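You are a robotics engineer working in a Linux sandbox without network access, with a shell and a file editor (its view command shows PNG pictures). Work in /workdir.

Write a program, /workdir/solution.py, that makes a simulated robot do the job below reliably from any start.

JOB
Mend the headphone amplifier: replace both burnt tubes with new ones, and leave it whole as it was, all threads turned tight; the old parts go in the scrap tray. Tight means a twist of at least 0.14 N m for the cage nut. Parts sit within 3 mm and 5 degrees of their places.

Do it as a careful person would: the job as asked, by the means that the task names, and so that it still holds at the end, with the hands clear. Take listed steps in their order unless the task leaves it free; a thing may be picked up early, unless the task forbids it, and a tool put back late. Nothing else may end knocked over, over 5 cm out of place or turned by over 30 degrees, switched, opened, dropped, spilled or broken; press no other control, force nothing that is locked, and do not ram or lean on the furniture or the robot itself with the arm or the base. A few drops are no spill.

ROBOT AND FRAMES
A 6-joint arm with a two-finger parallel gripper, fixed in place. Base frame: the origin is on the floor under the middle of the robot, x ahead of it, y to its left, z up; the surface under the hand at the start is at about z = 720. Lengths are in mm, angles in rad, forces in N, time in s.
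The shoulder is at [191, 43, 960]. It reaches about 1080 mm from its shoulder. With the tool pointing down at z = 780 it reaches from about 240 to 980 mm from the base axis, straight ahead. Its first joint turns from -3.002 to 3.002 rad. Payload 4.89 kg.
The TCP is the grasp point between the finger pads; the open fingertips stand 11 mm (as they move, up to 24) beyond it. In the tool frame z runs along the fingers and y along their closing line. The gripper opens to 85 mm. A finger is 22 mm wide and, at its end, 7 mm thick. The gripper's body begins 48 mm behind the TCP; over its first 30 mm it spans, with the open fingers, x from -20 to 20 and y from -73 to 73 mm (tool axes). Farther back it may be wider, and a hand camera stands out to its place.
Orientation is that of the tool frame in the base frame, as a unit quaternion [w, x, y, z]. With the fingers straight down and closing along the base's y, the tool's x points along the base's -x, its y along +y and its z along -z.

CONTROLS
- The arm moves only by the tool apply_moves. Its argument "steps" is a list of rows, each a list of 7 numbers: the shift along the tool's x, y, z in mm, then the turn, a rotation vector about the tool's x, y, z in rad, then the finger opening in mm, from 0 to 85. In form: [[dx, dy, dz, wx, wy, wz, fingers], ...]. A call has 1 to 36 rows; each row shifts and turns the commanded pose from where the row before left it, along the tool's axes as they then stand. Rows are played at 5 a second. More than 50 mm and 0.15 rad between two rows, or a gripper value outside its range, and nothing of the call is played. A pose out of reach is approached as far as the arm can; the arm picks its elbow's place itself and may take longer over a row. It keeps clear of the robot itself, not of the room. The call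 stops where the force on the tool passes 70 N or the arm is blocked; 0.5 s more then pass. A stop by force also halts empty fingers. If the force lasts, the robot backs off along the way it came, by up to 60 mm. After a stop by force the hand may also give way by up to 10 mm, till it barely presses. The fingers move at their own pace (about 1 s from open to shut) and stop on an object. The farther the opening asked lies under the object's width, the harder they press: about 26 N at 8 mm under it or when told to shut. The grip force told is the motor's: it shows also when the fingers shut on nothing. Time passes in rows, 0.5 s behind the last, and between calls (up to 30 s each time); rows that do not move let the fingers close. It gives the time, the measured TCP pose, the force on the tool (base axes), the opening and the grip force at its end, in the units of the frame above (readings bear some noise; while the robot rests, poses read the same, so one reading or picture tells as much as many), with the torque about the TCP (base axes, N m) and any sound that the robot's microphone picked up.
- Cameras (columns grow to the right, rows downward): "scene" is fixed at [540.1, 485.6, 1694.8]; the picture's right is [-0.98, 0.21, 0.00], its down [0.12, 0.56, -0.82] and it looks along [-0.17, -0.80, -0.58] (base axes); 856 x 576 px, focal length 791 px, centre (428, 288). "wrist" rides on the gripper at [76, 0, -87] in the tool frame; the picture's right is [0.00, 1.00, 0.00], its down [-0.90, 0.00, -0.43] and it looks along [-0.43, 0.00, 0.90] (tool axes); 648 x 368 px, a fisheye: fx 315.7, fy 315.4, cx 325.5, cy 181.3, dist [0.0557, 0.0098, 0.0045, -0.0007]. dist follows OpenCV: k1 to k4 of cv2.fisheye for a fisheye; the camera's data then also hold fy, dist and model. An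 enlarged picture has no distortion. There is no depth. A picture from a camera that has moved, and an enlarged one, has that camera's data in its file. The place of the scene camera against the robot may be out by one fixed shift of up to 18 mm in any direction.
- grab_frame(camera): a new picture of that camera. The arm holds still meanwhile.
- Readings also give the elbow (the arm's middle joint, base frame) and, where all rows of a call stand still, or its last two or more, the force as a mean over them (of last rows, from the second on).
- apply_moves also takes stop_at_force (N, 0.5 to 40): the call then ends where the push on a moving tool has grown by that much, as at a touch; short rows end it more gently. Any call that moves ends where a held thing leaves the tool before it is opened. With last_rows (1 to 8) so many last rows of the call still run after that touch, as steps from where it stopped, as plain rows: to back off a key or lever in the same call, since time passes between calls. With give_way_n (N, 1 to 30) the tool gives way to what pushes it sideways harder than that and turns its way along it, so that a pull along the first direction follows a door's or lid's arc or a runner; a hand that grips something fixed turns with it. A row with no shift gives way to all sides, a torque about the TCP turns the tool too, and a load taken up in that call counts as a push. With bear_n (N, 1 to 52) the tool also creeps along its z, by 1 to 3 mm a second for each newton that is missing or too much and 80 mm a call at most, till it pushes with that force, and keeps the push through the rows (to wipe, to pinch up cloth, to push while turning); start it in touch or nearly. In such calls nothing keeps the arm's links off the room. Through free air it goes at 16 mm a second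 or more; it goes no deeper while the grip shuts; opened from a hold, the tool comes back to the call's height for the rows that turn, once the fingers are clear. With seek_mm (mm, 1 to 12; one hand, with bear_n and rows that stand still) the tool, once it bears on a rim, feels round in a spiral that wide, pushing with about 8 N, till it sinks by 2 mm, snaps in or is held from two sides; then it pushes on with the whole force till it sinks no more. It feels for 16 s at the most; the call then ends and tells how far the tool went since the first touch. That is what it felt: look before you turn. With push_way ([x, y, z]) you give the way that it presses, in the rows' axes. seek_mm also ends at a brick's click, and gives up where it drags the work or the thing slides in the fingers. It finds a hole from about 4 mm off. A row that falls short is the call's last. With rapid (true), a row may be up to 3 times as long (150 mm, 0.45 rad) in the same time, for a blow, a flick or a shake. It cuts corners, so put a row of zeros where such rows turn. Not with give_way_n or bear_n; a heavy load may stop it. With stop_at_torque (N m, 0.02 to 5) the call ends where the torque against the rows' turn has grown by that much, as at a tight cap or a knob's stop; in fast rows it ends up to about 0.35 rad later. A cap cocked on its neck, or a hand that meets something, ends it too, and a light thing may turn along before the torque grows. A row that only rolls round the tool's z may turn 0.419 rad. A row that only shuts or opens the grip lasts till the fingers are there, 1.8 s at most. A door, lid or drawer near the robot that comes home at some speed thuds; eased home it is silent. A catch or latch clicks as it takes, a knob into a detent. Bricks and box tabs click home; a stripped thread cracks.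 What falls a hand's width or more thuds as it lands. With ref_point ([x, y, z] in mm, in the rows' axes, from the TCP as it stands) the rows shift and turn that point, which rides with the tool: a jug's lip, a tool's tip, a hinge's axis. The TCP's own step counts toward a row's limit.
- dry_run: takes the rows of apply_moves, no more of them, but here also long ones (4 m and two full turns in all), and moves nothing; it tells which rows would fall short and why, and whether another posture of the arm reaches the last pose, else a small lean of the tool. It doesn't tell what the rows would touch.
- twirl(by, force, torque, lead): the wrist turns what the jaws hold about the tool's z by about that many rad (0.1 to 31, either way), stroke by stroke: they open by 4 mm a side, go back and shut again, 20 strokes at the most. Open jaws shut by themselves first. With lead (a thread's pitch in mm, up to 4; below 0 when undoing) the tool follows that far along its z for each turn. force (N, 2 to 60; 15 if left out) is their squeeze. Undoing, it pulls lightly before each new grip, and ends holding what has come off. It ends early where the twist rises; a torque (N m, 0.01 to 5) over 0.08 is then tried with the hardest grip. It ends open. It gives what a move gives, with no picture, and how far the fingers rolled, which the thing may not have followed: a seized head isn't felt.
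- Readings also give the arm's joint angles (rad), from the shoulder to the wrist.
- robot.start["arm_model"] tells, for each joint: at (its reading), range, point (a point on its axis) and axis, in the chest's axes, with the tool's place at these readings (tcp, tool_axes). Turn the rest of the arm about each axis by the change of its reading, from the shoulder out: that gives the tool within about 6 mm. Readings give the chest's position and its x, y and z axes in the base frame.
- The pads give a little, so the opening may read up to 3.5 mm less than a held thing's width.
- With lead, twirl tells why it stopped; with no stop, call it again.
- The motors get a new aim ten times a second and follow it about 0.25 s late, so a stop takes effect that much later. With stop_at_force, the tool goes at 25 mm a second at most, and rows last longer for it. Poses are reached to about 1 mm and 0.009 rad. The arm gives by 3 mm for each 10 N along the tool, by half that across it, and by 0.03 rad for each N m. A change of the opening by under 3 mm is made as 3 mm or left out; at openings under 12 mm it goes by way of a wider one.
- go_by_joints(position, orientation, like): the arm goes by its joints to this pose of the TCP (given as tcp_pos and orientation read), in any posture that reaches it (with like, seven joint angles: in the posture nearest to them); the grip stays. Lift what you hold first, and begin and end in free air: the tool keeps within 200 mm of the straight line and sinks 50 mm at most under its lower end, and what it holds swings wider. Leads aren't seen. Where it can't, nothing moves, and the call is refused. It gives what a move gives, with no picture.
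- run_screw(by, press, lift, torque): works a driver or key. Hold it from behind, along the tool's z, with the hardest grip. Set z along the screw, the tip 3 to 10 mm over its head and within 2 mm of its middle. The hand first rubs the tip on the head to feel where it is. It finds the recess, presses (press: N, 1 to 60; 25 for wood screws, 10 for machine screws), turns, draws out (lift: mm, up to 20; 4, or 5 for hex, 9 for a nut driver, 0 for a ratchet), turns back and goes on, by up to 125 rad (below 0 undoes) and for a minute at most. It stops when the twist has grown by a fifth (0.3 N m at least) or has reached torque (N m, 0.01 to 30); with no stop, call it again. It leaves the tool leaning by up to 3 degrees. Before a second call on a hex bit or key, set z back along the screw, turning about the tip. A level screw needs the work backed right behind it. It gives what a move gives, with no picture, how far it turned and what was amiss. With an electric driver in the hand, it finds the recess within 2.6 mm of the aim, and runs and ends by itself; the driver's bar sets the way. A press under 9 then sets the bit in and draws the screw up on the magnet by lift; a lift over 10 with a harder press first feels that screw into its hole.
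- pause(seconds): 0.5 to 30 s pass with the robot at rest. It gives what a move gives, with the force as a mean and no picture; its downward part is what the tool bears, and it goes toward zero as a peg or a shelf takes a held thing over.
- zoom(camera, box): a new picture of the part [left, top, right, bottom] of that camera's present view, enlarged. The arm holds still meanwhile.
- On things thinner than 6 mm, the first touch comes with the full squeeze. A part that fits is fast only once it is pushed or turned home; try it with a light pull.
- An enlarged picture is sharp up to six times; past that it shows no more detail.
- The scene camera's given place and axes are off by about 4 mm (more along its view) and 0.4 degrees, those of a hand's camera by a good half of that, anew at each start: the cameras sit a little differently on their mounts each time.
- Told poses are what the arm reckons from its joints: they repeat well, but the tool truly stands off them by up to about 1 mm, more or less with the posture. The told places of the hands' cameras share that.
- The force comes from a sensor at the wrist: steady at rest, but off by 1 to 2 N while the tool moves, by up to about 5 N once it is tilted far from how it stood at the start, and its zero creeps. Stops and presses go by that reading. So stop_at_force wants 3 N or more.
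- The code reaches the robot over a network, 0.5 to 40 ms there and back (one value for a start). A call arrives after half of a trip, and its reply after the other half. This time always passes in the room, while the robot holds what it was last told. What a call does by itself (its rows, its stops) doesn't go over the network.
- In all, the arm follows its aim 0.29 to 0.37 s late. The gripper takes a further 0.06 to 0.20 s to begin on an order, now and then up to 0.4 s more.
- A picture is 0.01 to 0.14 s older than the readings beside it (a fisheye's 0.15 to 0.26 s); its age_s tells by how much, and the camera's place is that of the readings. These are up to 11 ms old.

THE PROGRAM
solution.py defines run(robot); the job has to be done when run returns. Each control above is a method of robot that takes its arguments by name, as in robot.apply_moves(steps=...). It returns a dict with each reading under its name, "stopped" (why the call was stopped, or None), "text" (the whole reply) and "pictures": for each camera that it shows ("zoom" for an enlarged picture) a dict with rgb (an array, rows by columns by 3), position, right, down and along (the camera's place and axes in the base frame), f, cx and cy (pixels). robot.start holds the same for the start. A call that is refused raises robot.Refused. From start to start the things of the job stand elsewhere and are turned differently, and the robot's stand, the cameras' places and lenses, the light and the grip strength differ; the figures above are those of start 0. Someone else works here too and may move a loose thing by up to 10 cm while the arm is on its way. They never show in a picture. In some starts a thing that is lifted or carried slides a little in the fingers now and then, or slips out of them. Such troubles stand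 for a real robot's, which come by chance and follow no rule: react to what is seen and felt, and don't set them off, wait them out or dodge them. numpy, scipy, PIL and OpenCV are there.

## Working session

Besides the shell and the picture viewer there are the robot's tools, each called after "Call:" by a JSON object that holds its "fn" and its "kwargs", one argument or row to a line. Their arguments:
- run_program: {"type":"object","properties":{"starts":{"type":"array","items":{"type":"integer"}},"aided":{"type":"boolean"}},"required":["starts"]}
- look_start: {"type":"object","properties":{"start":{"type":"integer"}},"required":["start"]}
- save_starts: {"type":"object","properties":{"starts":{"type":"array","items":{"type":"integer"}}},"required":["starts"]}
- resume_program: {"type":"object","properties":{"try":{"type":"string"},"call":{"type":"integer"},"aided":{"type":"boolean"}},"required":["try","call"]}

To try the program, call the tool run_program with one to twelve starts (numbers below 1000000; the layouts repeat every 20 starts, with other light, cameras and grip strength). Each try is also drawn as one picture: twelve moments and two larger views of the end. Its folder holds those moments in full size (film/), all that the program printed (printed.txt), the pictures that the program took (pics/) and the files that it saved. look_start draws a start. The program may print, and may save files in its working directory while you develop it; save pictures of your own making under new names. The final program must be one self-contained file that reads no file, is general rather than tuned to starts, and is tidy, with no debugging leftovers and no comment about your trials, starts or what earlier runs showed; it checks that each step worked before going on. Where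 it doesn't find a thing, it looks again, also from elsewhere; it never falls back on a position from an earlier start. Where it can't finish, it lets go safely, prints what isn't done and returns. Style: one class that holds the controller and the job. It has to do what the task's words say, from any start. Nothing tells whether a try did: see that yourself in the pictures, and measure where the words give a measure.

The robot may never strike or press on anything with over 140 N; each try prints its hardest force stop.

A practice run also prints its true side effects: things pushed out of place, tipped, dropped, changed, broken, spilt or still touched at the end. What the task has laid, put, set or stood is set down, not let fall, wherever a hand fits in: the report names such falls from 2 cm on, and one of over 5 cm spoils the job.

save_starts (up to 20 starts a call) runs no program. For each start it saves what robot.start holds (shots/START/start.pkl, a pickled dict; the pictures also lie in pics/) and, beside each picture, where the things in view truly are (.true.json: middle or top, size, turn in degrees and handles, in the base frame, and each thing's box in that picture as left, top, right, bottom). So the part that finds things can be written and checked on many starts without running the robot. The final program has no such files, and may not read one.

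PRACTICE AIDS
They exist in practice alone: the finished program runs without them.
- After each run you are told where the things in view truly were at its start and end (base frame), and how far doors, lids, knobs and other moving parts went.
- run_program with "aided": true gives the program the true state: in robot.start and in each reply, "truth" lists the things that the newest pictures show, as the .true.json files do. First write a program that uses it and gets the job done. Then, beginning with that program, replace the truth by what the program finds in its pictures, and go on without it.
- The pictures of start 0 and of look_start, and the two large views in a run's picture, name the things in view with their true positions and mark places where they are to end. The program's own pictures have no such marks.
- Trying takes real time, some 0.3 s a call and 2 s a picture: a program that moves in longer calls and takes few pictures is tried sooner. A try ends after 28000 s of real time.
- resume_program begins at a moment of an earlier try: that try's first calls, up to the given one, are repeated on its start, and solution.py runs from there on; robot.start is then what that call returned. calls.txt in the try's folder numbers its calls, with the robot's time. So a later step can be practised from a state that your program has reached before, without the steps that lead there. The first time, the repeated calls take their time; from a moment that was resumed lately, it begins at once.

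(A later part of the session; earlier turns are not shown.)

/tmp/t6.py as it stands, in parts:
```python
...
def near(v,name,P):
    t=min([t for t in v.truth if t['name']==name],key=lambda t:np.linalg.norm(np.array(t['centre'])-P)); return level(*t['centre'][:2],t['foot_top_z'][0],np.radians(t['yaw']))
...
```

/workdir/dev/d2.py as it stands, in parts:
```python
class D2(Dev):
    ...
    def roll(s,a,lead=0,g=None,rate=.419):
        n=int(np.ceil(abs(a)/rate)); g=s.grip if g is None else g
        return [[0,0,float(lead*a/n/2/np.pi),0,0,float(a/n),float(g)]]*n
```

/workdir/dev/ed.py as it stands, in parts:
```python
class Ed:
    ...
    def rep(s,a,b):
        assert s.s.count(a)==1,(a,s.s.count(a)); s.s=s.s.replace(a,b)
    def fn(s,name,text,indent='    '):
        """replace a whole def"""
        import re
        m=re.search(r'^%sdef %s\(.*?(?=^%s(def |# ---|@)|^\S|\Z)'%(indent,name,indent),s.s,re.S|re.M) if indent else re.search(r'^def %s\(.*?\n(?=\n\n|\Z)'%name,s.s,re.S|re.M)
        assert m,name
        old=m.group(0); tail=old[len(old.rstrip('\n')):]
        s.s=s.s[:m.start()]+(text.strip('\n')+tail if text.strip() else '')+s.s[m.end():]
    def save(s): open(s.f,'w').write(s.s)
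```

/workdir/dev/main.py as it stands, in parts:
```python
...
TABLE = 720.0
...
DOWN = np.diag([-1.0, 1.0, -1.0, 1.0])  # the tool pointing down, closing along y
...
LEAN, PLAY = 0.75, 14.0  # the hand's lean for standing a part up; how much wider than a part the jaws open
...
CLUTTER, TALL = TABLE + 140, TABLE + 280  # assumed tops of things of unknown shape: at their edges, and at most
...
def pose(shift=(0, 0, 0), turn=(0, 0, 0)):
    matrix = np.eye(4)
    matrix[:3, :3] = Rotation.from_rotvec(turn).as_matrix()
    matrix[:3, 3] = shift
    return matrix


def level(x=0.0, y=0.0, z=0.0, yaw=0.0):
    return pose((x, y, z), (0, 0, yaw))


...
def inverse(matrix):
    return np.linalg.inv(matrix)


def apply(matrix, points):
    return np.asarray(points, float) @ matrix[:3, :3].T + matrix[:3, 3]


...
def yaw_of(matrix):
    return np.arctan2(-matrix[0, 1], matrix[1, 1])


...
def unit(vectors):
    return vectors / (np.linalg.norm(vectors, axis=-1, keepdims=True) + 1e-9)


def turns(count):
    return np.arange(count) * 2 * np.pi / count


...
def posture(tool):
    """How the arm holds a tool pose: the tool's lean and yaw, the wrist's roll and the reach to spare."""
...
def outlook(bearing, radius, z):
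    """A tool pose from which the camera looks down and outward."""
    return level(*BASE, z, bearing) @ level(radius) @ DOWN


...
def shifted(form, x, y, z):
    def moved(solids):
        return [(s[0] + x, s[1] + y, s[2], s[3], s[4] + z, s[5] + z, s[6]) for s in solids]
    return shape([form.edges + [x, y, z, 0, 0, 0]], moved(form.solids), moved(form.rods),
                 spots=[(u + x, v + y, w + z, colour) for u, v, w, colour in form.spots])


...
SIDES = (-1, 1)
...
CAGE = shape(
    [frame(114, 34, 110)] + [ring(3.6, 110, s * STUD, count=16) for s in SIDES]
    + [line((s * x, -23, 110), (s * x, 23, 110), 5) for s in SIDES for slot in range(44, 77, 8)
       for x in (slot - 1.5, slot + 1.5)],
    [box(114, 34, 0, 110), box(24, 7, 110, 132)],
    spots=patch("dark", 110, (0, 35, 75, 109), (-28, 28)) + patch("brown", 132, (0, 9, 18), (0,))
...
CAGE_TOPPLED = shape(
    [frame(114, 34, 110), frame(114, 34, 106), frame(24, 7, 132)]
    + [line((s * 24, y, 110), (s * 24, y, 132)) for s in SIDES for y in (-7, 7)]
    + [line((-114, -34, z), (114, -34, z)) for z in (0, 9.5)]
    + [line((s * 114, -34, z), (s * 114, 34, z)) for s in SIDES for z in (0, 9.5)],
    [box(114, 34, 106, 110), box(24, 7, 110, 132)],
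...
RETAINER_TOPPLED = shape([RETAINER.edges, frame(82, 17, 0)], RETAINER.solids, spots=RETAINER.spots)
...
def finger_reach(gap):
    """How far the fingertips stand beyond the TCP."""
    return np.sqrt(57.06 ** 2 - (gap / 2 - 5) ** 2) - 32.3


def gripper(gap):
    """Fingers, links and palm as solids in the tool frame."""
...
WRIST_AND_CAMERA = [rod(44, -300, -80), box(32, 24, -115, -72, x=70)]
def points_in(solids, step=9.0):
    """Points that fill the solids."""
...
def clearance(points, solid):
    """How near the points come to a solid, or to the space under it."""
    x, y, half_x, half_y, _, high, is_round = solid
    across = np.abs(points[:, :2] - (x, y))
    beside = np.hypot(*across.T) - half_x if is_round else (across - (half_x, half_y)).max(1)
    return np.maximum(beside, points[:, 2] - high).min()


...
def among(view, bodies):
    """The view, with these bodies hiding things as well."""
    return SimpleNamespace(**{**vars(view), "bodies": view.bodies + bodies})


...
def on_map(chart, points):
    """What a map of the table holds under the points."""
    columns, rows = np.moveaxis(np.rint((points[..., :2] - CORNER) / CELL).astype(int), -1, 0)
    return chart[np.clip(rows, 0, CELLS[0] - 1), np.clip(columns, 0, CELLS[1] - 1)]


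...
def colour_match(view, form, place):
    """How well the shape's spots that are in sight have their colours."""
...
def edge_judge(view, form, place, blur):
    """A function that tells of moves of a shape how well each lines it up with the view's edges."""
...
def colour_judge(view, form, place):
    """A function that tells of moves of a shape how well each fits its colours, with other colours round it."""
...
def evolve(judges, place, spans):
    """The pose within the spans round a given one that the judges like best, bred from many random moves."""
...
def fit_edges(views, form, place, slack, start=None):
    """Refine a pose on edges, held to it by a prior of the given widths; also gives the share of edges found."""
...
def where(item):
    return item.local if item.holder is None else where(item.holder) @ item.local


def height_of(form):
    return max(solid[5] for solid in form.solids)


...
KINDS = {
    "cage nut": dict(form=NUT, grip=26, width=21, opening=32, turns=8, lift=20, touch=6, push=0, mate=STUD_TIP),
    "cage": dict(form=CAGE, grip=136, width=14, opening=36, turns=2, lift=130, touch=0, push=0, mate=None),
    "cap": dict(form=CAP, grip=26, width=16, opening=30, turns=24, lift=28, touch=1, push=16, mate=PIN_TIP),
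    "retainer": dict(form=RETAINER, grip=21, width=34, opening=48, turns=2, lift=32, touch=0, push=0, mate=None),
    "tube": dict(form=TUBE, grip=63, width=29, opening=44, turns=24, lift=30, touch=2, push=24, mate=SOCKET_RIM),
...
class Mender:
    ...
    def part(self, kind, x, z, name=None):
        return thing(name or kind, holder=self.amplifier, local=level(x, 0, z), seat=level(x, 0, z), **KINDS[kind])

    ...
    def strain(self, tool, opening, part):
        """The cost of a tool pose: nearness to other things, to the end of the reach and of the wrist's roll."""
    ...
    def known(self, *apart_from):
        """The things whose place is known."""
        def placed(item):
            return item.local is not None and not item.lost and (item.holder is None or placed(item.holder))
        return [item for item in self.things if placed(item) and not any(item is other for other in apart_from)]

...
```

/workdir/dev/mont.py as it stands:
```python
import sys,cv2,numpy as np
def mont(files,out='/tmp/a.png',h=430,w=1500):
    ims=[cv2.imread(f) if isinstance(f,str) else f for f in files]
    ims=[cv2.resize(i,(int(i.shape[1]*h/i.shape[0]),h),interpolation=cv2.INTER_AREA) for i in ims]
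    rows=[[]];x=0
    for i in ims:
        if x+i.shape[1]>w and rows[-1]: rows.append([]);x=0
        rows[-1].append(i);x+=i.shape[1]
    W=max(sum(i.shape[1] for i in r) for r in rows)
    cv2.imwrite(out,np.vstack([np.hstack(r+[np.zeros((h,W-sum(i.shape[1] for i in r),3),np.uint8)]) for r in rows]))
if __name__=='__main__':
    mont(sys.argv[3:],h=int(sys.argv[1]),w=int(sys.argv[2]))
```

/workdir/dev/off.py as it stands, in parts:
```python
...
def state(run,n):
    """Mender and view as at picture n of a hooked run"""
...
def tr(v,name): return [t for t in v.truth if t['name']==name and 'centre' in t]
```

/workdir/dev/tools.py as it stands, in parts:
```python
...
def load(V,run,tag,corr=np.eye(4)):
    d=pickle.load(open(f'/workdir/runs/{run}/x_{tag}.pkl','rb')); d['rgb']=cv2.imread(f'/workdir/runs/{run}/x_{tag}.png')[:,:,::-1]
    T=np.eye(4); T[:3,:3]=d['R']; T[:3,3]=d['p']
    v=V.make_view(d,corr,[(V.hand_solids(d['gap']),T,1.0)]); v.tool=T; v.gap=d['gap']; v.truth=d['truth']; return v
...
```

```bash
cd /workdir && cat dev/hook.py dev/drops.py dev/off.py dev/ed.py dev/mk.sh dev/sum.sh dev/lg.sh; cat /tmp/t20.py /tmp/t22.py
```

```text
# ======== dev hook ========
import time as _time, pickle as _pickle, traceback as _tb
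_LOG=open('log.txt','w'); _S=SimpleNamespace(m=None,n=0,t=0,truth=[],pic=0,depth=0,last={},seen={})
np.set_printoptions(precision=2,suppress=True,linewidth=200)
def _log(*a): print(f'{_S.n:4d} {_S.t:6.1f}'+' '*_S.depth,*a,file=_LOG,flush=True)
def _p(P): return '(%.1f %.1f %.1f y%.1f t%.1f)'%(*P[:3,3],np.degrees(yaw_of(P)),np.degrees(np.arccos(min(1,abs(P[2,2])))))
class _Spy:
    def __init__(s,r): s.r=r; s.start=r.start; s.Refused=r.Refused
    def __getattr__(s,name):
        def f(**k):
            try: r=getattr(s.r,name)(**k)
            except s.r.Refused as e: _log('REFUSED',name,str(e)[:300],k); raise
            _S.n+=1; _S.t=r.get('time_s',_S.t)
            if 'truth' in r:
                _S.truth=r['truth']
                for t in r['truth']:
                    if t['name']=='scrap tray' and 'top' in t: t['centre']=t['top'][:2]+[734.]; t['tilt']=0; t['foot_top_z']=[]
                    if t['name'] in('headphone amplifier','tube stand','scrap tray','amplifier leaflet') and 'centre' in t:
                        o=_S.seen.get(t['name'])
                        if o is not None and np.linalg.norm(np.array(o)-t['centre'])>2.1: _log('MOVED',t['name'],o,t['centre'],t['yaw'])
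                        if o is None or np.linalg.norm(np.array(o)-t['centre'])>2.1: _S.seen[t['name']]=t['centre']
            if 'tcp_pos' in r:
                _log('.',len(k.get('steps',[])),{a:b for a,b in k.items() if a!='steps'} or '',r['tcp_pos'],'F',r['force'],'Tz',r['torque'][2],'g',r['finger_gap'],'j7',r['joint angles'][-1],(r['stopped'] or '')[8:75],r.get('heard') or '')
                if r['stopped'] and 'as much as was asked' not in r['stopped'] and 'amount asked' not in r['stopped']: _log('STOP',r['stopped'],'|',r['text'][-200:].replace('\n',' / '))
            else:
                _S.pic=_S.n; _S.picture=list(r['pictures'].values())[0]
            return r
        return f
def _wrap(name):
    f=getattr(Mender,name)
    def g(self,*a,**k):
        _log('>',name,*[x.name if hasattr(x,'name') else _p(x) if isinstance(x,np.ndarray) and x.shape==(4,4) else '' for x in a]); _S.depth+=1
        try: r=f(self,*a,**k)
        except RuntimeError as e:
            if not hasattr(e,'told'): e.told=1; _log('MISHAP',e); _truth(None)
            raise
        finally: _S.depth-=1
        if name in('confirm','search','check_hold','lower_onto','press_home'): _log('<',name,r)
        if name=='settle': _log('< miss',level(yaw=-posture(a[0]).bearing)[:3,:3]@(self.tool[:3,3]-a[0][:3,3]))
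        if name=='check_hold': _log('  hold',_p(self.held.local)); _truth(self.held)
        if name=='locate':
            _log('LOCATED',a[0].name,apply(r,(0,0,height_of(a[0].form)/2)),_p(r),'amp',apply(inverse(self.amplifier.local),apply(r,(0,0,height_of(a[0].form)/2))),*[(t['centre'],t['yaw'],t['tilt']) for t in _S.truth if t['name']=='tube '+a[0].name])
        if name=='tighten': _log('TIGHT',self.twist)
        if name=='calibrate': _log('  mount',self.mount[:3,3],np.degrees(turn_of(self.mount)))
        if name in('withdraw',): _truth(None,self.tool)
        return r
    setattr(Mender,name,g)
def _truth(item,near=None):
    for t in _S.truth:
        if 'centre' not in t: continue
        P=where(item) if item else near
        if (P is None and t['name'] not in('amplifier leaflet',) and 'shirt' not in t['name']) or (P is not None and np.linalg.norm(P[:2,3]-t['centre'][:2])<10):
            _log('  T',t['name'],t['centre'],t['yaw'],t['tilt'],t['foot_top_z'],*(['est',_p(P)] if item else []))
for _n in('survey','calibrate','pick','reach_for','withdraw','tighten','park','scrap','mount_part','aim_at','lower_onto','press_home','unscrew','screw_on','set_down','find','search','confirm','check_hold','settle','draw_back','retire','recover','rescue','locate','inspect'):
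    if hasattr(Mender,_n): _wrap(_n)
_look=Mender.look
def _look2(self,*a,**k):
    v=_look(self,*a,**k); v.n=_S.n; v.rgb=np.ascontiguousarray(_S.picture['rgb'][:,:,::-1]); v.draw=v.rgb.copy()
    d={a:b for a,b in _S.picture.items() if a!='rgb'}
    st=dict(pic=d,tool=self.tool,gap=self.gap,mount=self.mount,green=self.green,truth=_S.truth,opening=self.opening,roll=self.roll,
        things=[(t.name,None if t.holder is None else 'hand' if t.holder is self.hand else [u is t.holder for u in self.things].index(True),t.local,getattr(t,'lost',False)) for t in self.things],free=np.packbits(self.free),room=np.minimum(self.elbow_room,255).astype(np.uint8))
    _pickle.dump(st,open(f'v{v.n:04d}.pkl','wb')); cv2.imwrite(f'v{v.n:04d}.jpg',v.rgb,[cv2.IMWRITE_JPEG_QUALITY,96]); return v
Mender.look=_look2
_fit=fit_edges
def fit_edges(views,form,place,slack,start=None):
    P,q=_fit(views,form,place,slack,start); d=inverse(place)@P; view=views[-1]
    p,px,n,sc=visible_edges(view,form,P)
    _log(f'fit v{view.n} n{len(p)} q{q:.2f}',_p(P),'d',d[:3,3],np.degrees(turn_of(d)),'col %.2f'%colour_match(view,form,P) if form.spots else '')
    return P,q
_bh=Mender.best_hold
def _bh2(self,part):
    g,w=_bh(self,part); T=part.local@g; _log('HOLD',_p(g),w,'tool',_p(T),'strain %.0f'%self.strain(T,w+PLAY,part)); return g,w
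Mender.best_hold=_bh2
_solve=solve_mount
def solve_mount(*a):
    r=_solve(*a); _log('misfit %.2f'%r[2],_p(r[1])); return r
def run(robot):
    t0=_time.time()
    try: Mender(_Spy(robot)).mend()
    except Exception: _log(_tb.format_exc()); print(_tb.format_exc()[-400:])
    _log('END real',_time.time()-t0)

_D=SimpleNamespace(at=None,done=set(),rng=None,spin=0,P={('cage',1):.5,('retainer',1):1,('retainer',0):1,('cage',0):1})
_tu=Mender.take_up
def _tu2(self,part,place,lift):
    if _D.rng is None: _D.rng=np.random.default_rng(int(_time.time()*1000)%100000+int(abs(place[0,3])*10))
    on=int(part.holder is self.amplifier); key=(part.name,on); late=self.new[1].holder is self.amplifier
    if key in _D.P and key not in _D.done and (on or late) and not part.lost:
        _D.done.add(key)
        if _D.rng.random()<_D.P[key]: _D.at=_S.t+(_D.rng.uniform(1.9,3.0) if key==('retainer',1) else _D.rng.uniform(1.5,2.5)); _D.spin=key!=('cage',1); _D.gap=self.gap
    return _tu(self,part,place,lift)
Mender.take_up=_tu2
_ga=_Spy.__getattr__
def _am(s,**k):
    f=_ga(s,'apply_moves'); rows=k['steps']
    if _D.at is not None and (_D.at-_S.t)/.2<len(rows)-1:
        n=max(0,int((_D.at-_S.t)/.2)); rows=[list(r) for r in rows[:n+3]]; _D.at=None
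        w=_D.rng.uniform(-1,1,6)*[5,5,0,.04,.04,.05]*_D.spin*('stop_at_force' not in k)
        for r in rows[n:]: r[6]=_D.gap+20; r[:6]=np.r_[np.add(r[:3],w[:3]),np.clip(np.add(r[3:6],w[3:]),-.08,.08)].tolist()
        _log('DROPPING'); f(**{**k,'steps':rows}); r=dict(f(steps=[[0,0,-25,0,0,0,_D.gap+20],[0]*7])); r['stopped']='dropped'; r['finger_gap']=0.; return r
    return f(**k)
_Spy.apply_moves=_am
import sys,pickle,cv2,time,glob,numpy as np
sys.path.insert(0,'/workdir/dev')
import main as V
from main import *
from mont import mont
np.set_printoptions(precision=2,suppress=True,linewidth=190)
class Fake:
    Refused=KeyError
    def __init__(s): s.start=pickle.load(open('/workdir/shots/0/start.pkl','rb'))
def old(m,run,tag):
    d=pickle.load(open(f'/workdir/runs/{run}/x_{tag}.pkl','rb')); d['rgb']=cv2.imread(f'/workdir/runs/{run}/x_{tag}.png')[:,:,::-1]
    T=np.eye(4); T[:3,:3]=d['R']; T[:3,3]=d['p']; m.hand.local=m.aim=T; m.gap=d['gap']
    if m.green is None: m.green=table_green(d)
    v=make_view(d,m.mount,m.green); v.hand=[(gripper(d['gap']),T,.8)]; v.truth=d['truth']; v.rgb=d['rgb']; return v
def state(run,n):
    """Mender and view as at picture n of a hooked run"""
    f=glob.glob(f'/workdir/runs/{run}*')[0]; s=pickle.load(open(f'{f}/v{n:04d}.pkl','rb')); m=Mender(Fake())
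    d=dict(s['pic']); d['rgb']=cv2.imread(f'{f}/v{n:04d}.jpg')[:,:,::-1]
    m.hand.local=m.aim=s['tool']; m.gap=s['gap']; m.mount=s['mount']; m.green=s['green']; m.opening=s['opening']; m.roll=s['roll']
    m.free=np.unpackbits(s['free'])[:CELLS[0]*CELLS[1]].reshape(CELLS)>0; m.elbow_room=s['room'].astype(np.float32)
    m.inland=CELL*cv2.distanceTransform(cv2.fillConvexPoly(np.zeros(CELLS,np.uint8),cv2.convexHull(np.argwhere(m.free)[:,::-1].astype(np.int32)),1),cv2.DIST_L2,3)
    for t,(nm,h,l,lost) in zip(m.things,s['things']):
        t.holder=None if h is None else m.hand if h=='hand' else m.things[h]; t.local=l; t.lost=lost
        if h=='hand': m.held=t
    v=make_view(d,m.mount,m.green); v.hand=[(gripper(m.gap),m.tool,.8)]; v.truth=s['truth']; v.rgb=d['rgb']; return m,v
def draw(v,items,k=1,spots=False):
    im=cv2.resize(np.ascontiguousarray(v.rgb[:,:,::-1]).astype(np.uint8),None,fx=k,fy=k,interpolation=cv2.INTER_CUBIC)
    for form,place in items:
        p,px,n,sc=visible_edges(v,form,place)
        if len(p):
            off,w=edge_offsets(v,px,n,np.maximum(.45*sc,1.65))
            for q,o,ww,s in zip(px,off,w,sc):
                cv2.circle(im,tuple(np.round(((q+.5)*k-.5)*8).astype(int)),10,(0,255,0) if ww>.5 and abs(o)<.65*max(.45*s,1.65) else (0,0,255),-1,cv2.LINE_AA,3)
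        if spots:
            for s in form.spots:
                q=project(v,apply(place,[s[:3]])); l=likeness(sample(v.tone,q[None])[0,0],s[3])
                cv2.circle(im,tuple(np.round((q[0]+.5)*k).astype(int)),4,(255,255,0) if l>.5 else (255,0,255),1)
    return im
def tr(v,name): return [t for t in v.truth if t['name']==name and 'centre' in t]
class Ed:
    def __init__(s,f='/workdir/dev/main.py'): s.f=f; s.s=open(f).read()
    def rep(s,a,b):
        assert s.s.count(a)==1,(a,s.s.count(a)); s.s=s.s.replace(a,b)
    def fn(s,name,text,indent='    '):
        """replace a whole def"""
        import re
        m=re.search(r'^%sdef %s\(.*?(?=^%s(def |# ---|@)|^\S|\Z)'%(indent,name,indent),s.s,re.S|re.M) if indent else re.search(r'^def %s\(.*?\n(?=\n\n|\Z)'%name,s.s,re.S|re.M)
        assert m,name
        old=m.group(0); tail=old[len(old.rstrip('\n')):]
        s.s=s.s[:m.start()]+(text.strip('\n')+tail if text.strip() else '')+s.s[m.end():]
    def save(s): open(s.f,'w').write(s.s)
#!/bin/bash
cd /workdir; if [ "$1" = final ]; then cp dev/main.py solution.py; else cat dev/main.py dev/hook.py ${1:+dev/$1.py} > solution.py; fi; python3 -m py_compile solution.py && wc -l solution.py
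#!/bin/bash
# summary of hooked runs: dev/sum.sh 009
for d in /workdir/runs/$1*; do echo "== $(basename $d) $(grep -c . $d/log.txt) lines; $(grep END $d/log.txt | cut -c1-30); $(head -c 150 $d/printed.txt)"; grep -E "MISHAP|LOCATED|HOLD |MOVED|REFUSED|Traceback|lower_onto False|check_hold False|press_home False|confirm False" $d/log.txt | tr -s ' ' | cut -c1-${3:-110} | head -${2:-8}; done
#!/bin/bash
# dev/lg.sh RUN FROM TO : compact log
awk -v a=$2 -v b=$3 '$1>=a && $1<=b' /workdir/runs/$1/log.txt | tr -s ' ' | grep -v "> confirm\|< confirm\|> check_hold\|> settle\|> find\|> aim_at" | sed -E "s/^ ?([0-9]+) [0-9.]+ /\1 /; s/in row ([0-9]+): the force on the tool chan.{0,30}/STOP\1/; s/'stop_at_force'/f/; s/, /,/g; s/ j7 [-0-9.]+//" | cut -c1-130 | head -${4:-70}
import sys; sys.path.insert(0,'/workdir/dev')
from off import *
cases=[('011_start3',412,'cage'),('011_start12',398,'cage'),('011_start5',192,'retainer'),('011_start8',192,'retainer'),('011_start6',241,'retainer'),('011_start2',141,'cage'),('011_start14',193,'retainer'),('011_start7',399,'cage')]
R=int(sys.argv[1])
ims=[]
for run,n,kind in cases:
    ms=[state(run,k) for k in range(n-6,n+1,2)]; m=ms[-1][0]; vs=[v for _,v in ms]; part=getattr(m,kind)
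    for v in vs: v.bodies=v.hand+[(m.tray.form.solids,m.tray.local,2)]
    bodies=[(i.form.solids,where(i),-1) for i in m.known()]
    T=tr(vs[-1],'tube '+kind)[0]; res=[]; print(run,T['centre'],T['yaw'],T['tilt'])
    for form,roll in ([(CAGE,0),(CAGE_TOPPLED,np.pi/2),(CAGE_TOPPLED,-np.pi/2)] if kind=='cage' else [(RETAINER_TOPPLED,r) for r in (0,)]):
        t=time.time(); q,P=tumbled(vs,form,roll,part.local,R,bodies); res.append((q,form,P))
        print('   %.1fs q%.2f'%(time.time()-t,q),apply(P,(0,0,height_of(part.form)/2)),np.degrees(np.arctan2(P[1,0],P[0,0])).round(1),np.degrees(np.arccos(P[2,2])).round(1))
    q,form,P=max(res,key=lambda r:r[0]); pickle.dump(P,open(f'/tmp/P_{run}.pkl','wb'))
    ims+=[draw(among(v,bodies),[(form,P)],1,True) for v in vs]
mont(ims,h=370,w=1500)
import sys; sys.path.insert(0,'/workdir/dev')
from off import *
ims=[]
for run,n,P in [('011_start3',412,level(-98,-644,771,np.radians(-179))@pose(turn=(np.radians(74),0,0))@level(z=-66)),('011_start12',398,pickle.load(open('/tmp/P_011_start12.pkl','rb')))]:
    ms=[state(run,k) for k in range(n-6,n+1,2)]; m=ms[-1][0]; vs=[v for _,v in ms]
    for v in vs: v.bodies=v.hand+[(m.tray.form.solids,m.tray.local,2)]
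    print('last',m.cage.local[:3,3],np.degrees(yaw_of(m.cage.local)),'plate',apply(P,(0,0,108)))
    F=CAGE_TOPPLED
    P=evolve([edge_judge(v,F,P,.8) for v in vs],P,np.array([6,12,12,.1,.04,.04]))
    P,q=fit_edges(vs,F,P,[3,3,3,.1,.03,.03]); print(q,apply(P,(0,0,66)),np.degrees(np.arccos(P[2,2])))
    z=np.zeros((1,6))
    print('colour',[colour_judge(v,F,P)(z) for v in vs]); 
    for b in (6,2.5,.8): print('edge',b,[edge_judge(v,F,P,b)(z) for v in vs])
    for nm,G in (('rods',shape([F.edges[:1]],F.solids,F.rods)),('rest',shape([F.edges],F.solids))): print(nm,fit_edges(vs,G,P,[.01]*6)[1])
    ims+=[draw(vs[k],[(F,P)],2,True)[:900,100:1200] for k in (1,3)]
mont(ims,h=600,w=1500)
```

```bash
cd /workdir && python3 - <<'E'
import sys; sys.path.insert(0,'dev')
from ed import Ed
e=Ed()
e.rep('''# The arm: first joint's axis, shoulder height, length, the wrist's offsets and its usable roll.
BASE = np.array([60.0, 0.0])
SHOULDER, ARM, WRIST_SIDE, WRIST_BACK, WRIST, ROLL = 960.0, 816.0, 133.7, 100.0, 242.0, 2.93
''','''# The arm: first joint's axis, shoulder height, length and the wrist's offsets.
BASE = np.array([60.0, 0.0])
SHOULDER, ARM, WRIST_SIDE, WRIST_BACK, WRIST = 960.0, 816.0, 133.7, 100.0, 242.0
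SWEEP, ROLL = 1.89, 2.93  # how far the first joint turns clear of the robot's body, and how far the wrist rolls
''')
e.fn('within_reach','''
def within_reach(tool):
    """The pose, drawn towards the base if it lies too far out, and round it if it lies too far back."""
    inward = pose((*5 * unit(BASE - tool[:2, 3]), 0))
    while posture(tool).spare < 12 and np.linalg.norm(tool[:2, 3] - BASE) > 500:
        tool = inward @ tool
    bearing = posture(tool).bearing
    return level(*BASE, 0, np.clip(bearing, -SWEEP, SWEEP) - bearing) @ level(*-BASE) @ tool
''',indent='')
e.rep('''    return level(*BASE, z, bearing) @ level(radius) @ DOWN''','''    return within_reach(level(*BASE, z, bearing) @ level(radius) @ DOWN)''')
e.rep('''            if reply["stopped"]:
                break
        return reply
''','''            if any(key.startswith("out of reach") for key in reply):
                self.aim = self.tool
                raise RuntimeError("a pose was out of reach")
            if reply["stopped"]:
                break
        return reply
''')
e.rep('''                + 1e5 * (abs(arm.roll) > ROLL) + 12 * abs(arm.roll - self.roll) + 300 * np.linalg.norm(arm.lean))''',
'''                + 1e5 * (abs(arm.roll) > ROLL or abs(arm.bearing) > SWEEP)
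                + 12 * abs(arm.roll - self.roll) + 300 * np.linalg.norm(arm.lean))''')
e.rep('''        seen = share > 0.45 and colour_match(view, form, place) > 0.6
''','''        seen = share > 0.45 and colour_match(view, form, place) + max(share - 0.6, 0) > 0.6
''')
e.rep('''outlook(np.clip(bearing + turn, -1.9, 1.9), 560, 1230)''','''outlook(bearing + turn, 560, 1230)''')
e.rep('''        radius, large = np.linalg.norm(spots - BASE, axis=1), part.turns < 3
        cost = (np.linalg.norm(spots - self.amplifier.local[:2, 3], axis=1) / 4
                + 10 * np.maximum(np.maximum(400 - radius, radius - 790), 0)
''','''        radius, large = np.linalg.norm(spots - BASE, axis=1), part.turns < 3
        bearing = np.arctan2(*(spots - BASE).T[::-1]) - WRIST_SIDE / np.maximum(radius, 300)
        cost = (np.linalg.norm(spots - self.amplifier.local[:2, 3], axis=1) / 4
                + 10 * np.maximum(np.maximum(400 - radius, radius - 790), 0)
                + 10 * np.maximum(radius * (np.abs(bearing) - SWEEP) + 110, 0)
''')
e.save()
E
grep -l "out of reach" runs/01[0-3]*/*.txt | head -20; grep -h -o "out of reach[^/]\{0,160\}" runs/012*/*.txt runs/013*/*.txt | head -5
python3 - <<'E'
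import json,glob,numpy as np
for s in range(20):
    t=json.load(open(glob.glob(f'/workdir/shots/{s}/pics/*scene.true.json')[0]))
    t=t if isinstance(t,list) else t.get('things',t)
    o=[]
    for x in t:
        if x['name'] in('headphone amplifier','scrap tray'):
            c=x.get('centre') or x.get('top'); r=np.hypot(c[0]-60,c[1]); o.append('%s r%.0f j1 %.2f'%(x['name'][:5],r,np.arctan2(c[1],c[0]-60)-np.arcsin(133.7/r)))
    print(s,*o,sep=' | ')
E
```

```text
runs/012_start3/printed.txt
runs/013_start3/printed.txt
out of reach, approached as far as the arm can', "joints allow a turn about the tool's z of"]
out of reach, approached as far as the arm can', "joints allow a turn about the tool's z of"]
out of reach, approached as far as the arm can', "joints allow a turn about the tool's z of"]
out of reach, approached as far as the arm can', "joints allow a turn about the tool's z of"]
out of reach, approached as far as the arm can', "joints allow a turn about the tool's z of"]
0 | headp r577 j1 -1.42 | scrap r798 j1 -0.91
1 | headp r540 j1 0.66 | scrap r896 j1 1.16
2 | headp r806 j1 0.57 | scrap r928 j1 0.99
3 | headp r586 j1 -1.35 | scrap r786 j1 -0.99
4 | headp r530 j1 0.77 | scrap r791 j1 1.03
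5 | headp r700 j1 -1.08 | scrap r813 j1 -0.65
6 | headp r554 j1 -0.17 | scrap r833 j1 0.24
7 | headp r564 j1 0.17 | scrap r653 j1 0.86 | scrap r653 j1 0.86
8 | headp r595 j1 -0.40 | scrap r875 j1 0.18
9 | headp r660 j1 0.24 | scrap r946 j1 0.55
10 | headp r748 j1 0.75 | scrap r938 j1 1.13
11 | headp r777 j1 -0.29 | scrap r892 j1 0.12
12 | headp r549 j1 0.52 | scrap r887 j1 1.15
13 | headp r571 j1 -1.03 | scrap r784 j1 -0.60
14 | headp r653 j1 0.61 | scrap r772 j1 1.08
15 | headp r681 j1 0.76 | scrap r898 j1 1.15
16 | headp r716 j1 -0.19 | scrap r877 j1 0.23
17 | headp r636 j1 0.81 | scrap r940 j1 0.99
18 | headp r611 j1 -0.88 | scrap r738 j1 -0.46
19 | headp r621 j1 -0.14 | scrap r765 j1 0.21
```

```bash
cd /workdir && ls runs/011_start3 | grep -v '^v0' | head; head -c 600 runs/011_start3/calls.txt; echo; cat runs/012_start3/printed.txt | cut -c1-420 | head -12; cat dev/x1.py
```

```text
calls.txt
film
film.png
log.txt
pics
printed.txt
solution.py
1 1.9 s apply_moves
2 4.7 s apply_moves
3 4.7 s grab_frame
4 7.5 s apply_moves
5 7.5 s grab_frame
6 10.2 s apply_moves
7 10.2 s grab_frame
8 12.8 s apply_moves
9 12.8 s grab_frame
10 17.1 s apply_moves
11 17.1 s zoom
12 21.3 s apply_moves
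13 21.4 s zoom
14 27.8 s apply_moves
15 27.8 s zoom
16 30.4 s apply_moves
17 30.4 s grab_frame
18 32.2 s apply_moves
19 32.2 s zoom
20 33.9 s apply_moves
21 34.8 s apply_moves
22 35.6 s apply_moves
23 37.4 s apply_moves
24 38.2 s apply_moves
25 39.8 s apply_moves
26 41.0 s apply_moves
27 42.0 s apply_moves
28 43.2 s apply_moves
29 44.5 s apply_moves
30 47.7 s
a [ 263. -522. 1200.] [263.1, -521.8, 1199.9] [-1.442, 0.131, 0.0, 1.286, 1.421, 1.569, -0.243] [73.9, -53.9, 1381.0] None |   ['mean force', "joints allow a turn about the tool's z of"]
1.2 [ -92. -704. 1130.] [-73.9, -700.5, 1133.3] [-1.948, 0.524, 0.0, 0.927, 1.447, 1.573, 1.138] [-12.0, -200.0, 1328.0] None |   ['out of reach, approached as far as the arm can', "joints allow a turn about the tool's z of"]
0.2 [ -92. -704. 1130.] [-74.6, -701.1, 1133.6] [-1.948, 0.524, 0.0, 0.923, 1.447, 1.574, 1.11] [-12.0, -200.0, 1328.0] None |   ['out of reach, approached as far as the arm can', "joints allow a turn about the tool's z of"]
-1 [ -92. -704. 1130.] [-74.6, -701.1, 1133.7] [-1.948, 0.524, 0.0, 0.923, 1.447, 1.574, 1.101] [-12.0, -200.0, 1328.0] None |   ['out of reach, approached as far as the arm can', "joints allow a turn about the tool's z of"]
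-1 [ -92. -704. 1060.] [-74.6, -701.1, 1133.6] [-1.948, 0.524, 0.0, 0.923, 1.447, 1.574, 1.101] [-12.0, -200.0, 1328.0] None |   ['out of reach, approached as far as the arm can', "joints allow a turn about the tool's z of"]
0.2 [ -92. -704. 1000.] [-74.6, -701.1, 1133.6] [-1.948, 0.524, 0.0, 0.923, 1.447, 1.574, 1.101] [-12.0, -200.0, 1328.0] None |   ['out of reach, approached as far as the arm can', "joints allow a turn about the tool's z of"]
1.2 [ -92. -704. 1060.] [-74.6, -701.1, 1133.6] [-1.948, 0.524, 0.0, 0.923, 1.447, 1.574, 1.101] [-12.0, -200.0, 1328.0] None |   ['out of reach, approached as far as the arm can', "joints allow a turn about the tool's z of"]
-1 [ -92. -704. 1060.] [-74.6, -701.1, 1133.6] [-1.948, 0.524, 0.0, 0.923, 1.447, 1.574, 1.101] [-12.0, -200.0, 1328.0] None |   ['out of reach, approached as far as the arm can', "joints allow a turn about the tool's z of"]

def run(robot):
    m=Mender(robot); m.opening=40
    def dry(T):
        st=[inverse(a)@b for a,b in zip([m.aim]+swing(m.aim,T,90),swing(m.aim,T,90))]
        r=robot.dry_run(steps=[[*s[:3,3].tolist(),*turn_of(s).tolist(),40] for s in st]); print('DRY',T[:3,3].round(),len(st),r['text'][:330].replace('\n',' / '))
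    m.go(outlook(-1.2,560,1200))
    for b,r,z in ((-1.8,720,1130),(-1.8,720,930),(-2.1,720,930),(-2.1,500,1130),(-2.6,500,1130),(2.2,600,1130),(-1.8,500,1130)): dry(outlook(b,r,z))
    T=outlook(-1.8,720,1130); r=m.follow(swing(m.aim,T,47)+[T]*2)
    print({k:v for k,v in r.items() if 'reach' in k or 'allow' in k},r['tcp_pos'])
    r=m.play([[0,0,20,0,0,0,40]]); print({k:v for k,v in r.items() if 'reach' in k or 'allow' in k},r['tcp_pos'])
    r=m.play([[0,-20,0,0,0,0,40]]); print({k:v for k,v in r.items() if 'reach' in k or 'allow' in k},r['tcp_pos'])
    print(robot.start['arm_model'])
```

```bash
cd /workdir && python3 /tmp/t22.py
```

```text
last [-105.18 -735.79  928.13] 171.91150547917334 plate [ -98.7  -603.63  782.58]
0.6999944537904812 [ -96.93 -645.51  772.07] 74.24915657167337
colour [array([0.29], dtype=float32), array([0.55], dtype=float32), array([0.95], dtype=float32), array([0.87], dtype=float32)]
edge 6 [array([0.36]), array([0.4]), array([0.36]), array([0.37])]
edge 2.5 [array([0.52]), array([0.54]), array([0.52]), array([0.52])]
edge 0.8 [array([0.58]), array([0.64]), array([0.64]), array([0.64])]
rods 0.8038419584859261
rest 0.6451528274161605
last [332.26 614.82 927.8 ] 22.14896673812767 plate [270.27 742.18 762.47]
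0.6197900583479616 [288.15 704.19 762.3 ] 89.77490349141166
colour [array([0.35], dtype=float32), array([0.43], dtype=float32), array([0.7], dtype=float32), array([1.07], dtype=float32)]
edge 6 [array([0.26]), array([0.23]), array([0.25]), array([0.23])]
edge 2.5 [array([0.47]), array([0.42]), array([0.43]), array([0.38])]
edge 0.8 [array([0.7]), array([0.62]), array([0.56]), array([0.53])]
rods 0.754127867314287
rest 0.5286473048600232
```

View /tmp/a.png

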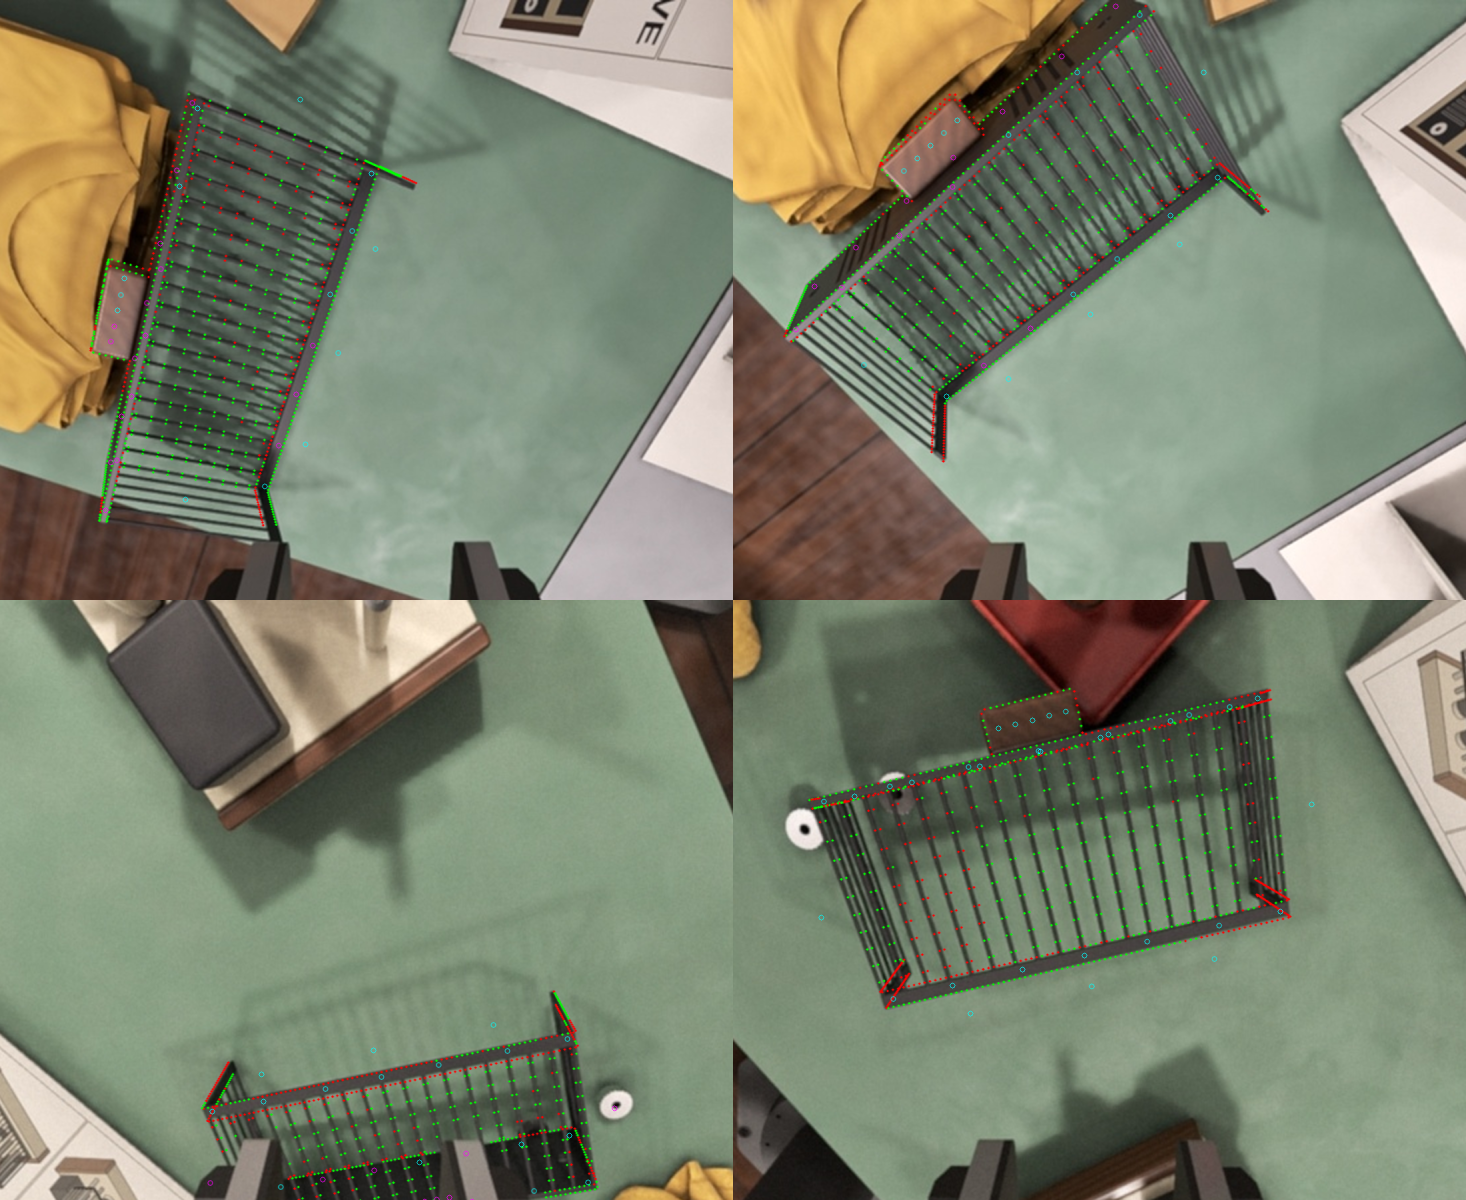

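```bash
cd /workdir && python3 - <<'E'
import sys; sys.path.insert(0,'dev')
from ed import Ed
e=Ed()
e.fn('tumbled','''
def tumbled(views, attitude, near, radius, bodies):
    """The share of edges found and the pose of a shape that fell near a pose and lies among bodies in an attitude."""
    form, roll, heights, tilts = attitude
    middle, rolled = np.mean([spot[2] for spot in form.spots]), pose(turn=(roll, 0, 0))
    form, axes = shifted(form, 0, 0, -middle), np.abs(rolled[:3, :3].T)
    place = level(*near[:2, 3], TABLE + np.mean(heights), yaw_of(near)) @ level(y=-middle * np.sin(roll)) @ rolled
    for shifts, turning, blur in (([radius, radius, np.ptp(heights) / 2], [*tilts, 1.6], 5),
                                  ([30, 30, 30], [0.4, 0.15, 0.2], 2.5), ([15, 10, 10], [0.2, 0.08, 0.06], 1),
                                  ([4, 4, 4], [0.1, 0.04, 0.02], 0.6)):
        judges = [colour_judge(view, form, place) for view in views]
        judges += [edge_judge(among(view, bodies if blur < 2 else []), form, place, blur) for view in views]
        place = evolve(judges, place, np.r_[axes @ shifts, axes @ turning])
    place, share = fit_edges([among(view, bodies) for view in views], form, place, [3, 3, 3, 0.1, 0.03, 0.03])
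    return share, place @ level(z=-middle)
''',indent='')
e.rep('''# Grips for a part that lies askew''','''# Attitudes of a fallen part: its shape, its roll, the heights of its middle, and how far it may roll and pitch besides.
KINDS["cage"]["attitudes"] = [(CAGE, 0, (80, 190), (0.8, 0.6))] + [
    (CAGE_TOPPLED, s * np.pi / 2, (30, 70), (0.35, 0.15)) for s in SIDES]
KINDS["retainer"]["attitudes"] = [(RETAINER_TOPPLED, s * np.pi / 2, (0, 170), (0.9, 0.7)) for s in (0, -1, 1)]
# Grips for a part that lies askew''')
e.rep('''        for radius in (90, 220):
            place, share = tumbled(views, part.form, part.local, radius)
            if share > 0.45:
                return place
        raise RuntimeError(f"the {part.name} was not found after it fell")
''','''        bodies, share, place = [(item.form.solids, where(item), -1) for item in self.known()], 0.0, None
        for radius, attitude in itertools.product((90, 220), part.attitudes):
            if share < 0.7:
                share, place = max((share, place), tumbled(views, attitude, part.local, radius, bodies),
                                   key=lambda found: found[0])
        if share < 0.5:
            raise RuntimeError(f"the {part.name} was not found after it fell")
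        return place @ pose((0, 0, 8), (np.pi, 0, 0)) if part is self.retainer and place[2, 2] < 0 else place
''')
e.save()
E
cat > /tmp/t20.py <<'E'
import sys; sys.path.insert(0,'/workdir/dev')
from off import *
cases=[('011_start3',412,'cage'),('011_start12',398,'cage'),('011_start5',192,'retainer'),('011_start8',192,'retainer'),('011_start6',241,'retainer'),('011_start2',141,'cage'),('011_start14',193,'retainer'),('011_start7',399,'cage')]
R=int(sys.argv[1])
for run,n,kind in cases[:int(sys.argv[2]) if len(sys.argv)>2 else None]:
    ms=[state(run,k) for k in range(n-6,n+1,2)]; m=ms[-1][0]; vs=[v for _,v in ms]; part=getattr(m,kind)
    for v in vs: v.bodies=v.hand+[(m.tray.form.solids,m.tray.local,2)]
    bodies=[(i.form.solids,where(i),-1) for i in m.known()]
    T=tr(vs[-1],'tube '+kind)[0]; res=[]; print(run,T['centre'],T['yaw'],T['tilt'])
    for att in part.attitudes:
        t=time.time(); q,P=tumbled(vs,att,part.local,R,bodies); res.append((q,att[0],P))
        print('   %.1fs q%.2f'%(time.time()-t,q),apply(P,(0,0,height_of(part.form)/2)),np.degrees(np.arctan2(P[1,0],P[0,0])).round(1),np.degrees(np.arccos(P[2,2])).round(1))
    q,form,P=max(res,key=lambda r:r[0]); pickle.dump(P,open(f'/tmp/P_{run}.pkl','wb'))
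E
python3 /tmp/t20.py 90
```

```text
011_start3 [-98.0, -644.0, 771.0] -179.0 74
   7.5s q0.27 [-182.92 -703.47  856.48] 142.2 53.4
   8.5s q0.06 [-205.42 -850.17  819.59] 137.4 47.4
   7.7s q0.70 [ -96.93 -645.51  772.07] -178.9 74.2
011_start12 [287.0, 705.0, 763.0] 26.0 90
   8.5s q0.39 [268.47 654.42 750.2 ] 25.4 7.1
   8.8s q0.62 [288.15 704.18 762.31] 25.2 89.8
   7.0s q0.07 [297.29 481.51 746.64] 45.1 73.7
011_start5 [500.0, -543.0, 775.0] -101.0 19
   5.6s q0.94 [ 498.21 -542.87  775.19] -101.3 20.4
   5.9s q0.94 [ 498.21 -542.87  775.19] -101.3 20.4
   6.3s q0.93 [ 498.26 -542.87  775.18] -101.3 159.7
011_start8 [658.0, -100.0, 783.0] -87.0 113
   6.1s q0.42 [659.54 -99.16 780.1 ] -87.3 53.3
   6.5s q0.86 [ 656.43 -100.29  782.31] -87.3 112.4
   5.9s q0.42 [659.54 -99.09 780.1 ] -87.3 53.3
011_start6 [588.0, 57.0, 863.0] -126.0 33
   6.2s q0.75 [589.08  58.32 863.3 ] -126.1 32.6
   7.1s q0.76 [589.08  58.32 863.3 ] -126.1 32.6
   6.8s q0.85 [589.17  58.39 863.3 ] -126.1 147.6
011_start2 [628.0, 534.0, 841.0] -73.0 7
   6.5s q0.80 [629.43 534.2  839.68] -72.9 6.2
   7.2s q0.09 [684.05 479.67 757.31] -154.7 94.3
   8.2s q0.05 [578.85 598.95 742.25] -166.3 67.4
011_start14 [386.0, 451.0, 724.0] -80.0 0
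   6.3s q0.95 [385.27 450.59 723.88] -80.2 0.2
   7.2s q0.95 [385.27 450.59 723.88] -80.2 0.2
   6.6s q0.93 [385.26 450.55 723.98] -80.2 179.3
011_start7 [328.0, 742.0, 786.0] 14.0 0
   6.9s q0.92 [329.53 741.21 785.84] 14.7 1.4
   10.2s q0.17 [334.73 721.5  830.32] 14.7 129.9
   9.5s q0.08 [311.84 781.92 808.38] 16.1 52.5
```

```bash
cd /workdir && python3 - <<'E'
import sys; sys.path.insert(0,'dev')
from ed import Ed
e=Ed()
a=e.s.index('# Grips for a part that lies askew'); b=e.s.index('SEEK = ')
e.s=e.s[:a]+'''# Grips for a part that lies askew: the pose of the fingertips, and how wide the part is between them.
KINDS["cage"]["holds"] = [(level(z=111.5), 14)] + [
    (level(z=125, yaw=np.pi / 2) @ pose(turn=(0, s * lean, 0)) @ level(z=-6), 48)
    for lean in (0.4, LEAN, 1.05, 1.3) for s in SIDES]
KINDS["retainer"]["holds"] = [
    (middle @ pose(turn=(roll, lean, 0)), width) for x in (-70, -52, -26, 0, 26, 52, 70)
    for lean in (-0.5, -0.25, 0, 0.25, 0.5) for roll in (-0.3, 0, 0.3)
    for middle, width in [(level(x, 0, 1.5), 34)] + [(pose((x, s * 7, 4), (-s * np.pi / 2, 0, 0)), 8) for s in SIDES]]
'''+e.s[b:]
e.fn('best_hold','''
    def best_hold(self, part):
        """The least awkward grip on a part that lies askew: its cost, the tool's pose and the width to grip."""
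        options = []
        for (tips, width), yaw in itertools.product(part.holds, turns(2)):
            grip = tips @ level(z=finger_reach(width), yaw=yaw) @ DOWN
            tool = part.local @ grip
            if np.linalg.norm(posture(tool).lean) < LEAN + 0.15:
                cost = sum(self.strain(tool @ level(z=-back), width + PLAY, part) for back in (0, 25))
                options.append((cost + 300 * np.linalg.norm(posture(grip).lean), tool, width))
        if not options:
            raise RuntimeError(f"the {part.name} lies so that it cannot be gripped")
        return min(options, key=lambda option: option[0])
''')
e.save()
E
cat > /tmp/t23.py <<'E'
import sys; sys.path.insert(0,'/workdir/dev')
from off import *
cases=[('011_start3',412,'cage'),('011_start12',398,'cage'),('011_start5',192,'retainer'),('011_start8',192,'retainer'),('011_start6',241,'retainer'),('011_start2',141,'cage'),('011_start14',193,'retainer'),('011_start7',399,'cage')]
for run,n,kind in cases:
    m,v=state(run,n); part=getattr(m,kind); P=pickle.load(open(f'/tmp/P_{run}.pkl','rb'))
    if kind=='retainer' and P[2,2]<0: P=P@pose((0,0,8),(np.pi,0,0))
    part.local=P
    for rm in (0,1) if kind=='retainer' else (0,):
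        if rm:
            for t in m.burnt: t.lost=True
        t=time.time(); c,T,w=m.best_hold(part); g=inverse(P)@T@level(z=finger_reach(w))
        pts=apply(T,points_in(gripper(w+PLAY)+WRIST_AND_CAMERA)); gaps=sorted((round(clearance(apply(inverse(where(i)),pts),s),1),i.name,k) for i in m.known(part) for k,s in enumerate(i.form.solids))
        print(run,rm,'%.1fs cost %.0f'%(time.time()-t,c),'tips',g[:3,3],'rel lean',posture(inverse(P)@T).lean,'lean %.2f'%np.linalg.norm(posture(T).lean),w,[(float(a),b[:5],c) for a,b,c in gaps[:3]],'room',on_map(m.elbow_room,pts[pts[:,2]<CLUTTER]).min() if (pts[:,2]<CLUTTER).any() else '')
E
python3 /tmp/t23.py
```

```text
011_start3 0 0.0s cost 201275 tips [  0.    -5.78 123.4 ] rel lean [-1.3  0.   0. ] lean 0.00 48 [(88.9, 'tube ', 0), (144.2, 'ampli', 2), (151.5, 'ampli', 0)] room 0.0
011_start12 0 0.0s cost 975 tips [  0.     5.78 123.4 ] rel lean [ 1.3 -0.   0. ] lean 0.27 48 [(9.1, 'scrap', 2), (9.8, 'burnt', 2), (10.5, 'scrap', 3)] room 66.0
011_start5 0 1.4s cost 11041 tips [-0.  -0.   1.5] rel lean [-0.3 -0.   0. ] lean 0.66 34 [(-9.5, 'ampli', 0), (-9.3, 'ampli', 6), (-9.2, 'ampli', 5)] room 107.0
011_start5 1 1.3s cost 4768 tips [26.   0.   1.5] rel lean [ 0.3 -0.   0. ] lean 0.06 34 [(-7.4, 'ampli', 6), (-1.0, 'ampli', 12), (0.4, 'ampli', 4)] room 130.0
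011_start8 0 1.7s cost 4765 tips [-26.   7.   4.] rel lean [-1.52  0.39  0.  ] lean 0.46 8 [(-8.1, 'ampli', 5), (3.6, 'ampli', 6), (8.0, 'burnt', 2)] room 176.0
011_start8 1 1.5s cost 2554 tips [-26.   7.   4.] rel lean [-1.23  0.32  0.  ] lean 0.26 8 [(-3.5, 'ampli', 5), (9.1, 'ampli', 3), (9.6, 'ampli', 6)] room 200.0
011_start6 0 1.7s cost 276 tips [70.  -0.   1.5] rel lean [ 0.3 -0.   0. ] lean 0.27 34 [(17.4, 'ampli', 13), (19.7, 'ampli', 14), (19.7, 'ampli', 16)] room 255.0
011_start6 1 1.5s cost 276 tips [70.  -0.   1.5] rel lean [ 0.3 -0.   0. ] lean 0.27 34 [(17.4, 'ampli', 13), (19.7, 'ampli', 14), (19.7, 'ampli', 16)] room 255.0
011_start2 0 0.1s cost 77 tips [  0.   -0.  111.5] rel lean [-0. -0.  0.] lean 0.11 14 [(31.0, 'retai', 0), (40.2, 'burnt', 3), (40.2, 'burnt', 3)] room 
011_start14 0 1.5s cost 1644 tips [70.  -0.   1.5] rel lean [ 0.  0. -0.] lean 0.00 34 [(-3.9, 'ampli', 0), (8.8, 'cage', 0), (15.4, 'cage ', 0)] room 237.0
011_start14 1 1.3s cost 1644 tips [70.  -0.   1.5] rel lean [ 0.  0. -0.] lean 0.00 34 [(-3.9, 'ampli', 0), (8.8, 'cage', 0), (15.4, 'cage ', 0)] room 237.0
011_start7 0 0.0s cost 52 tips [ -0.    0.  111.5] rel lean [-0.  0.  0.] lean 0.02 14 [(91.9, 'scrap', 1), (91.9, 'scrap', 4), (94.2, 'scrap', 3)] room 155.0
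```

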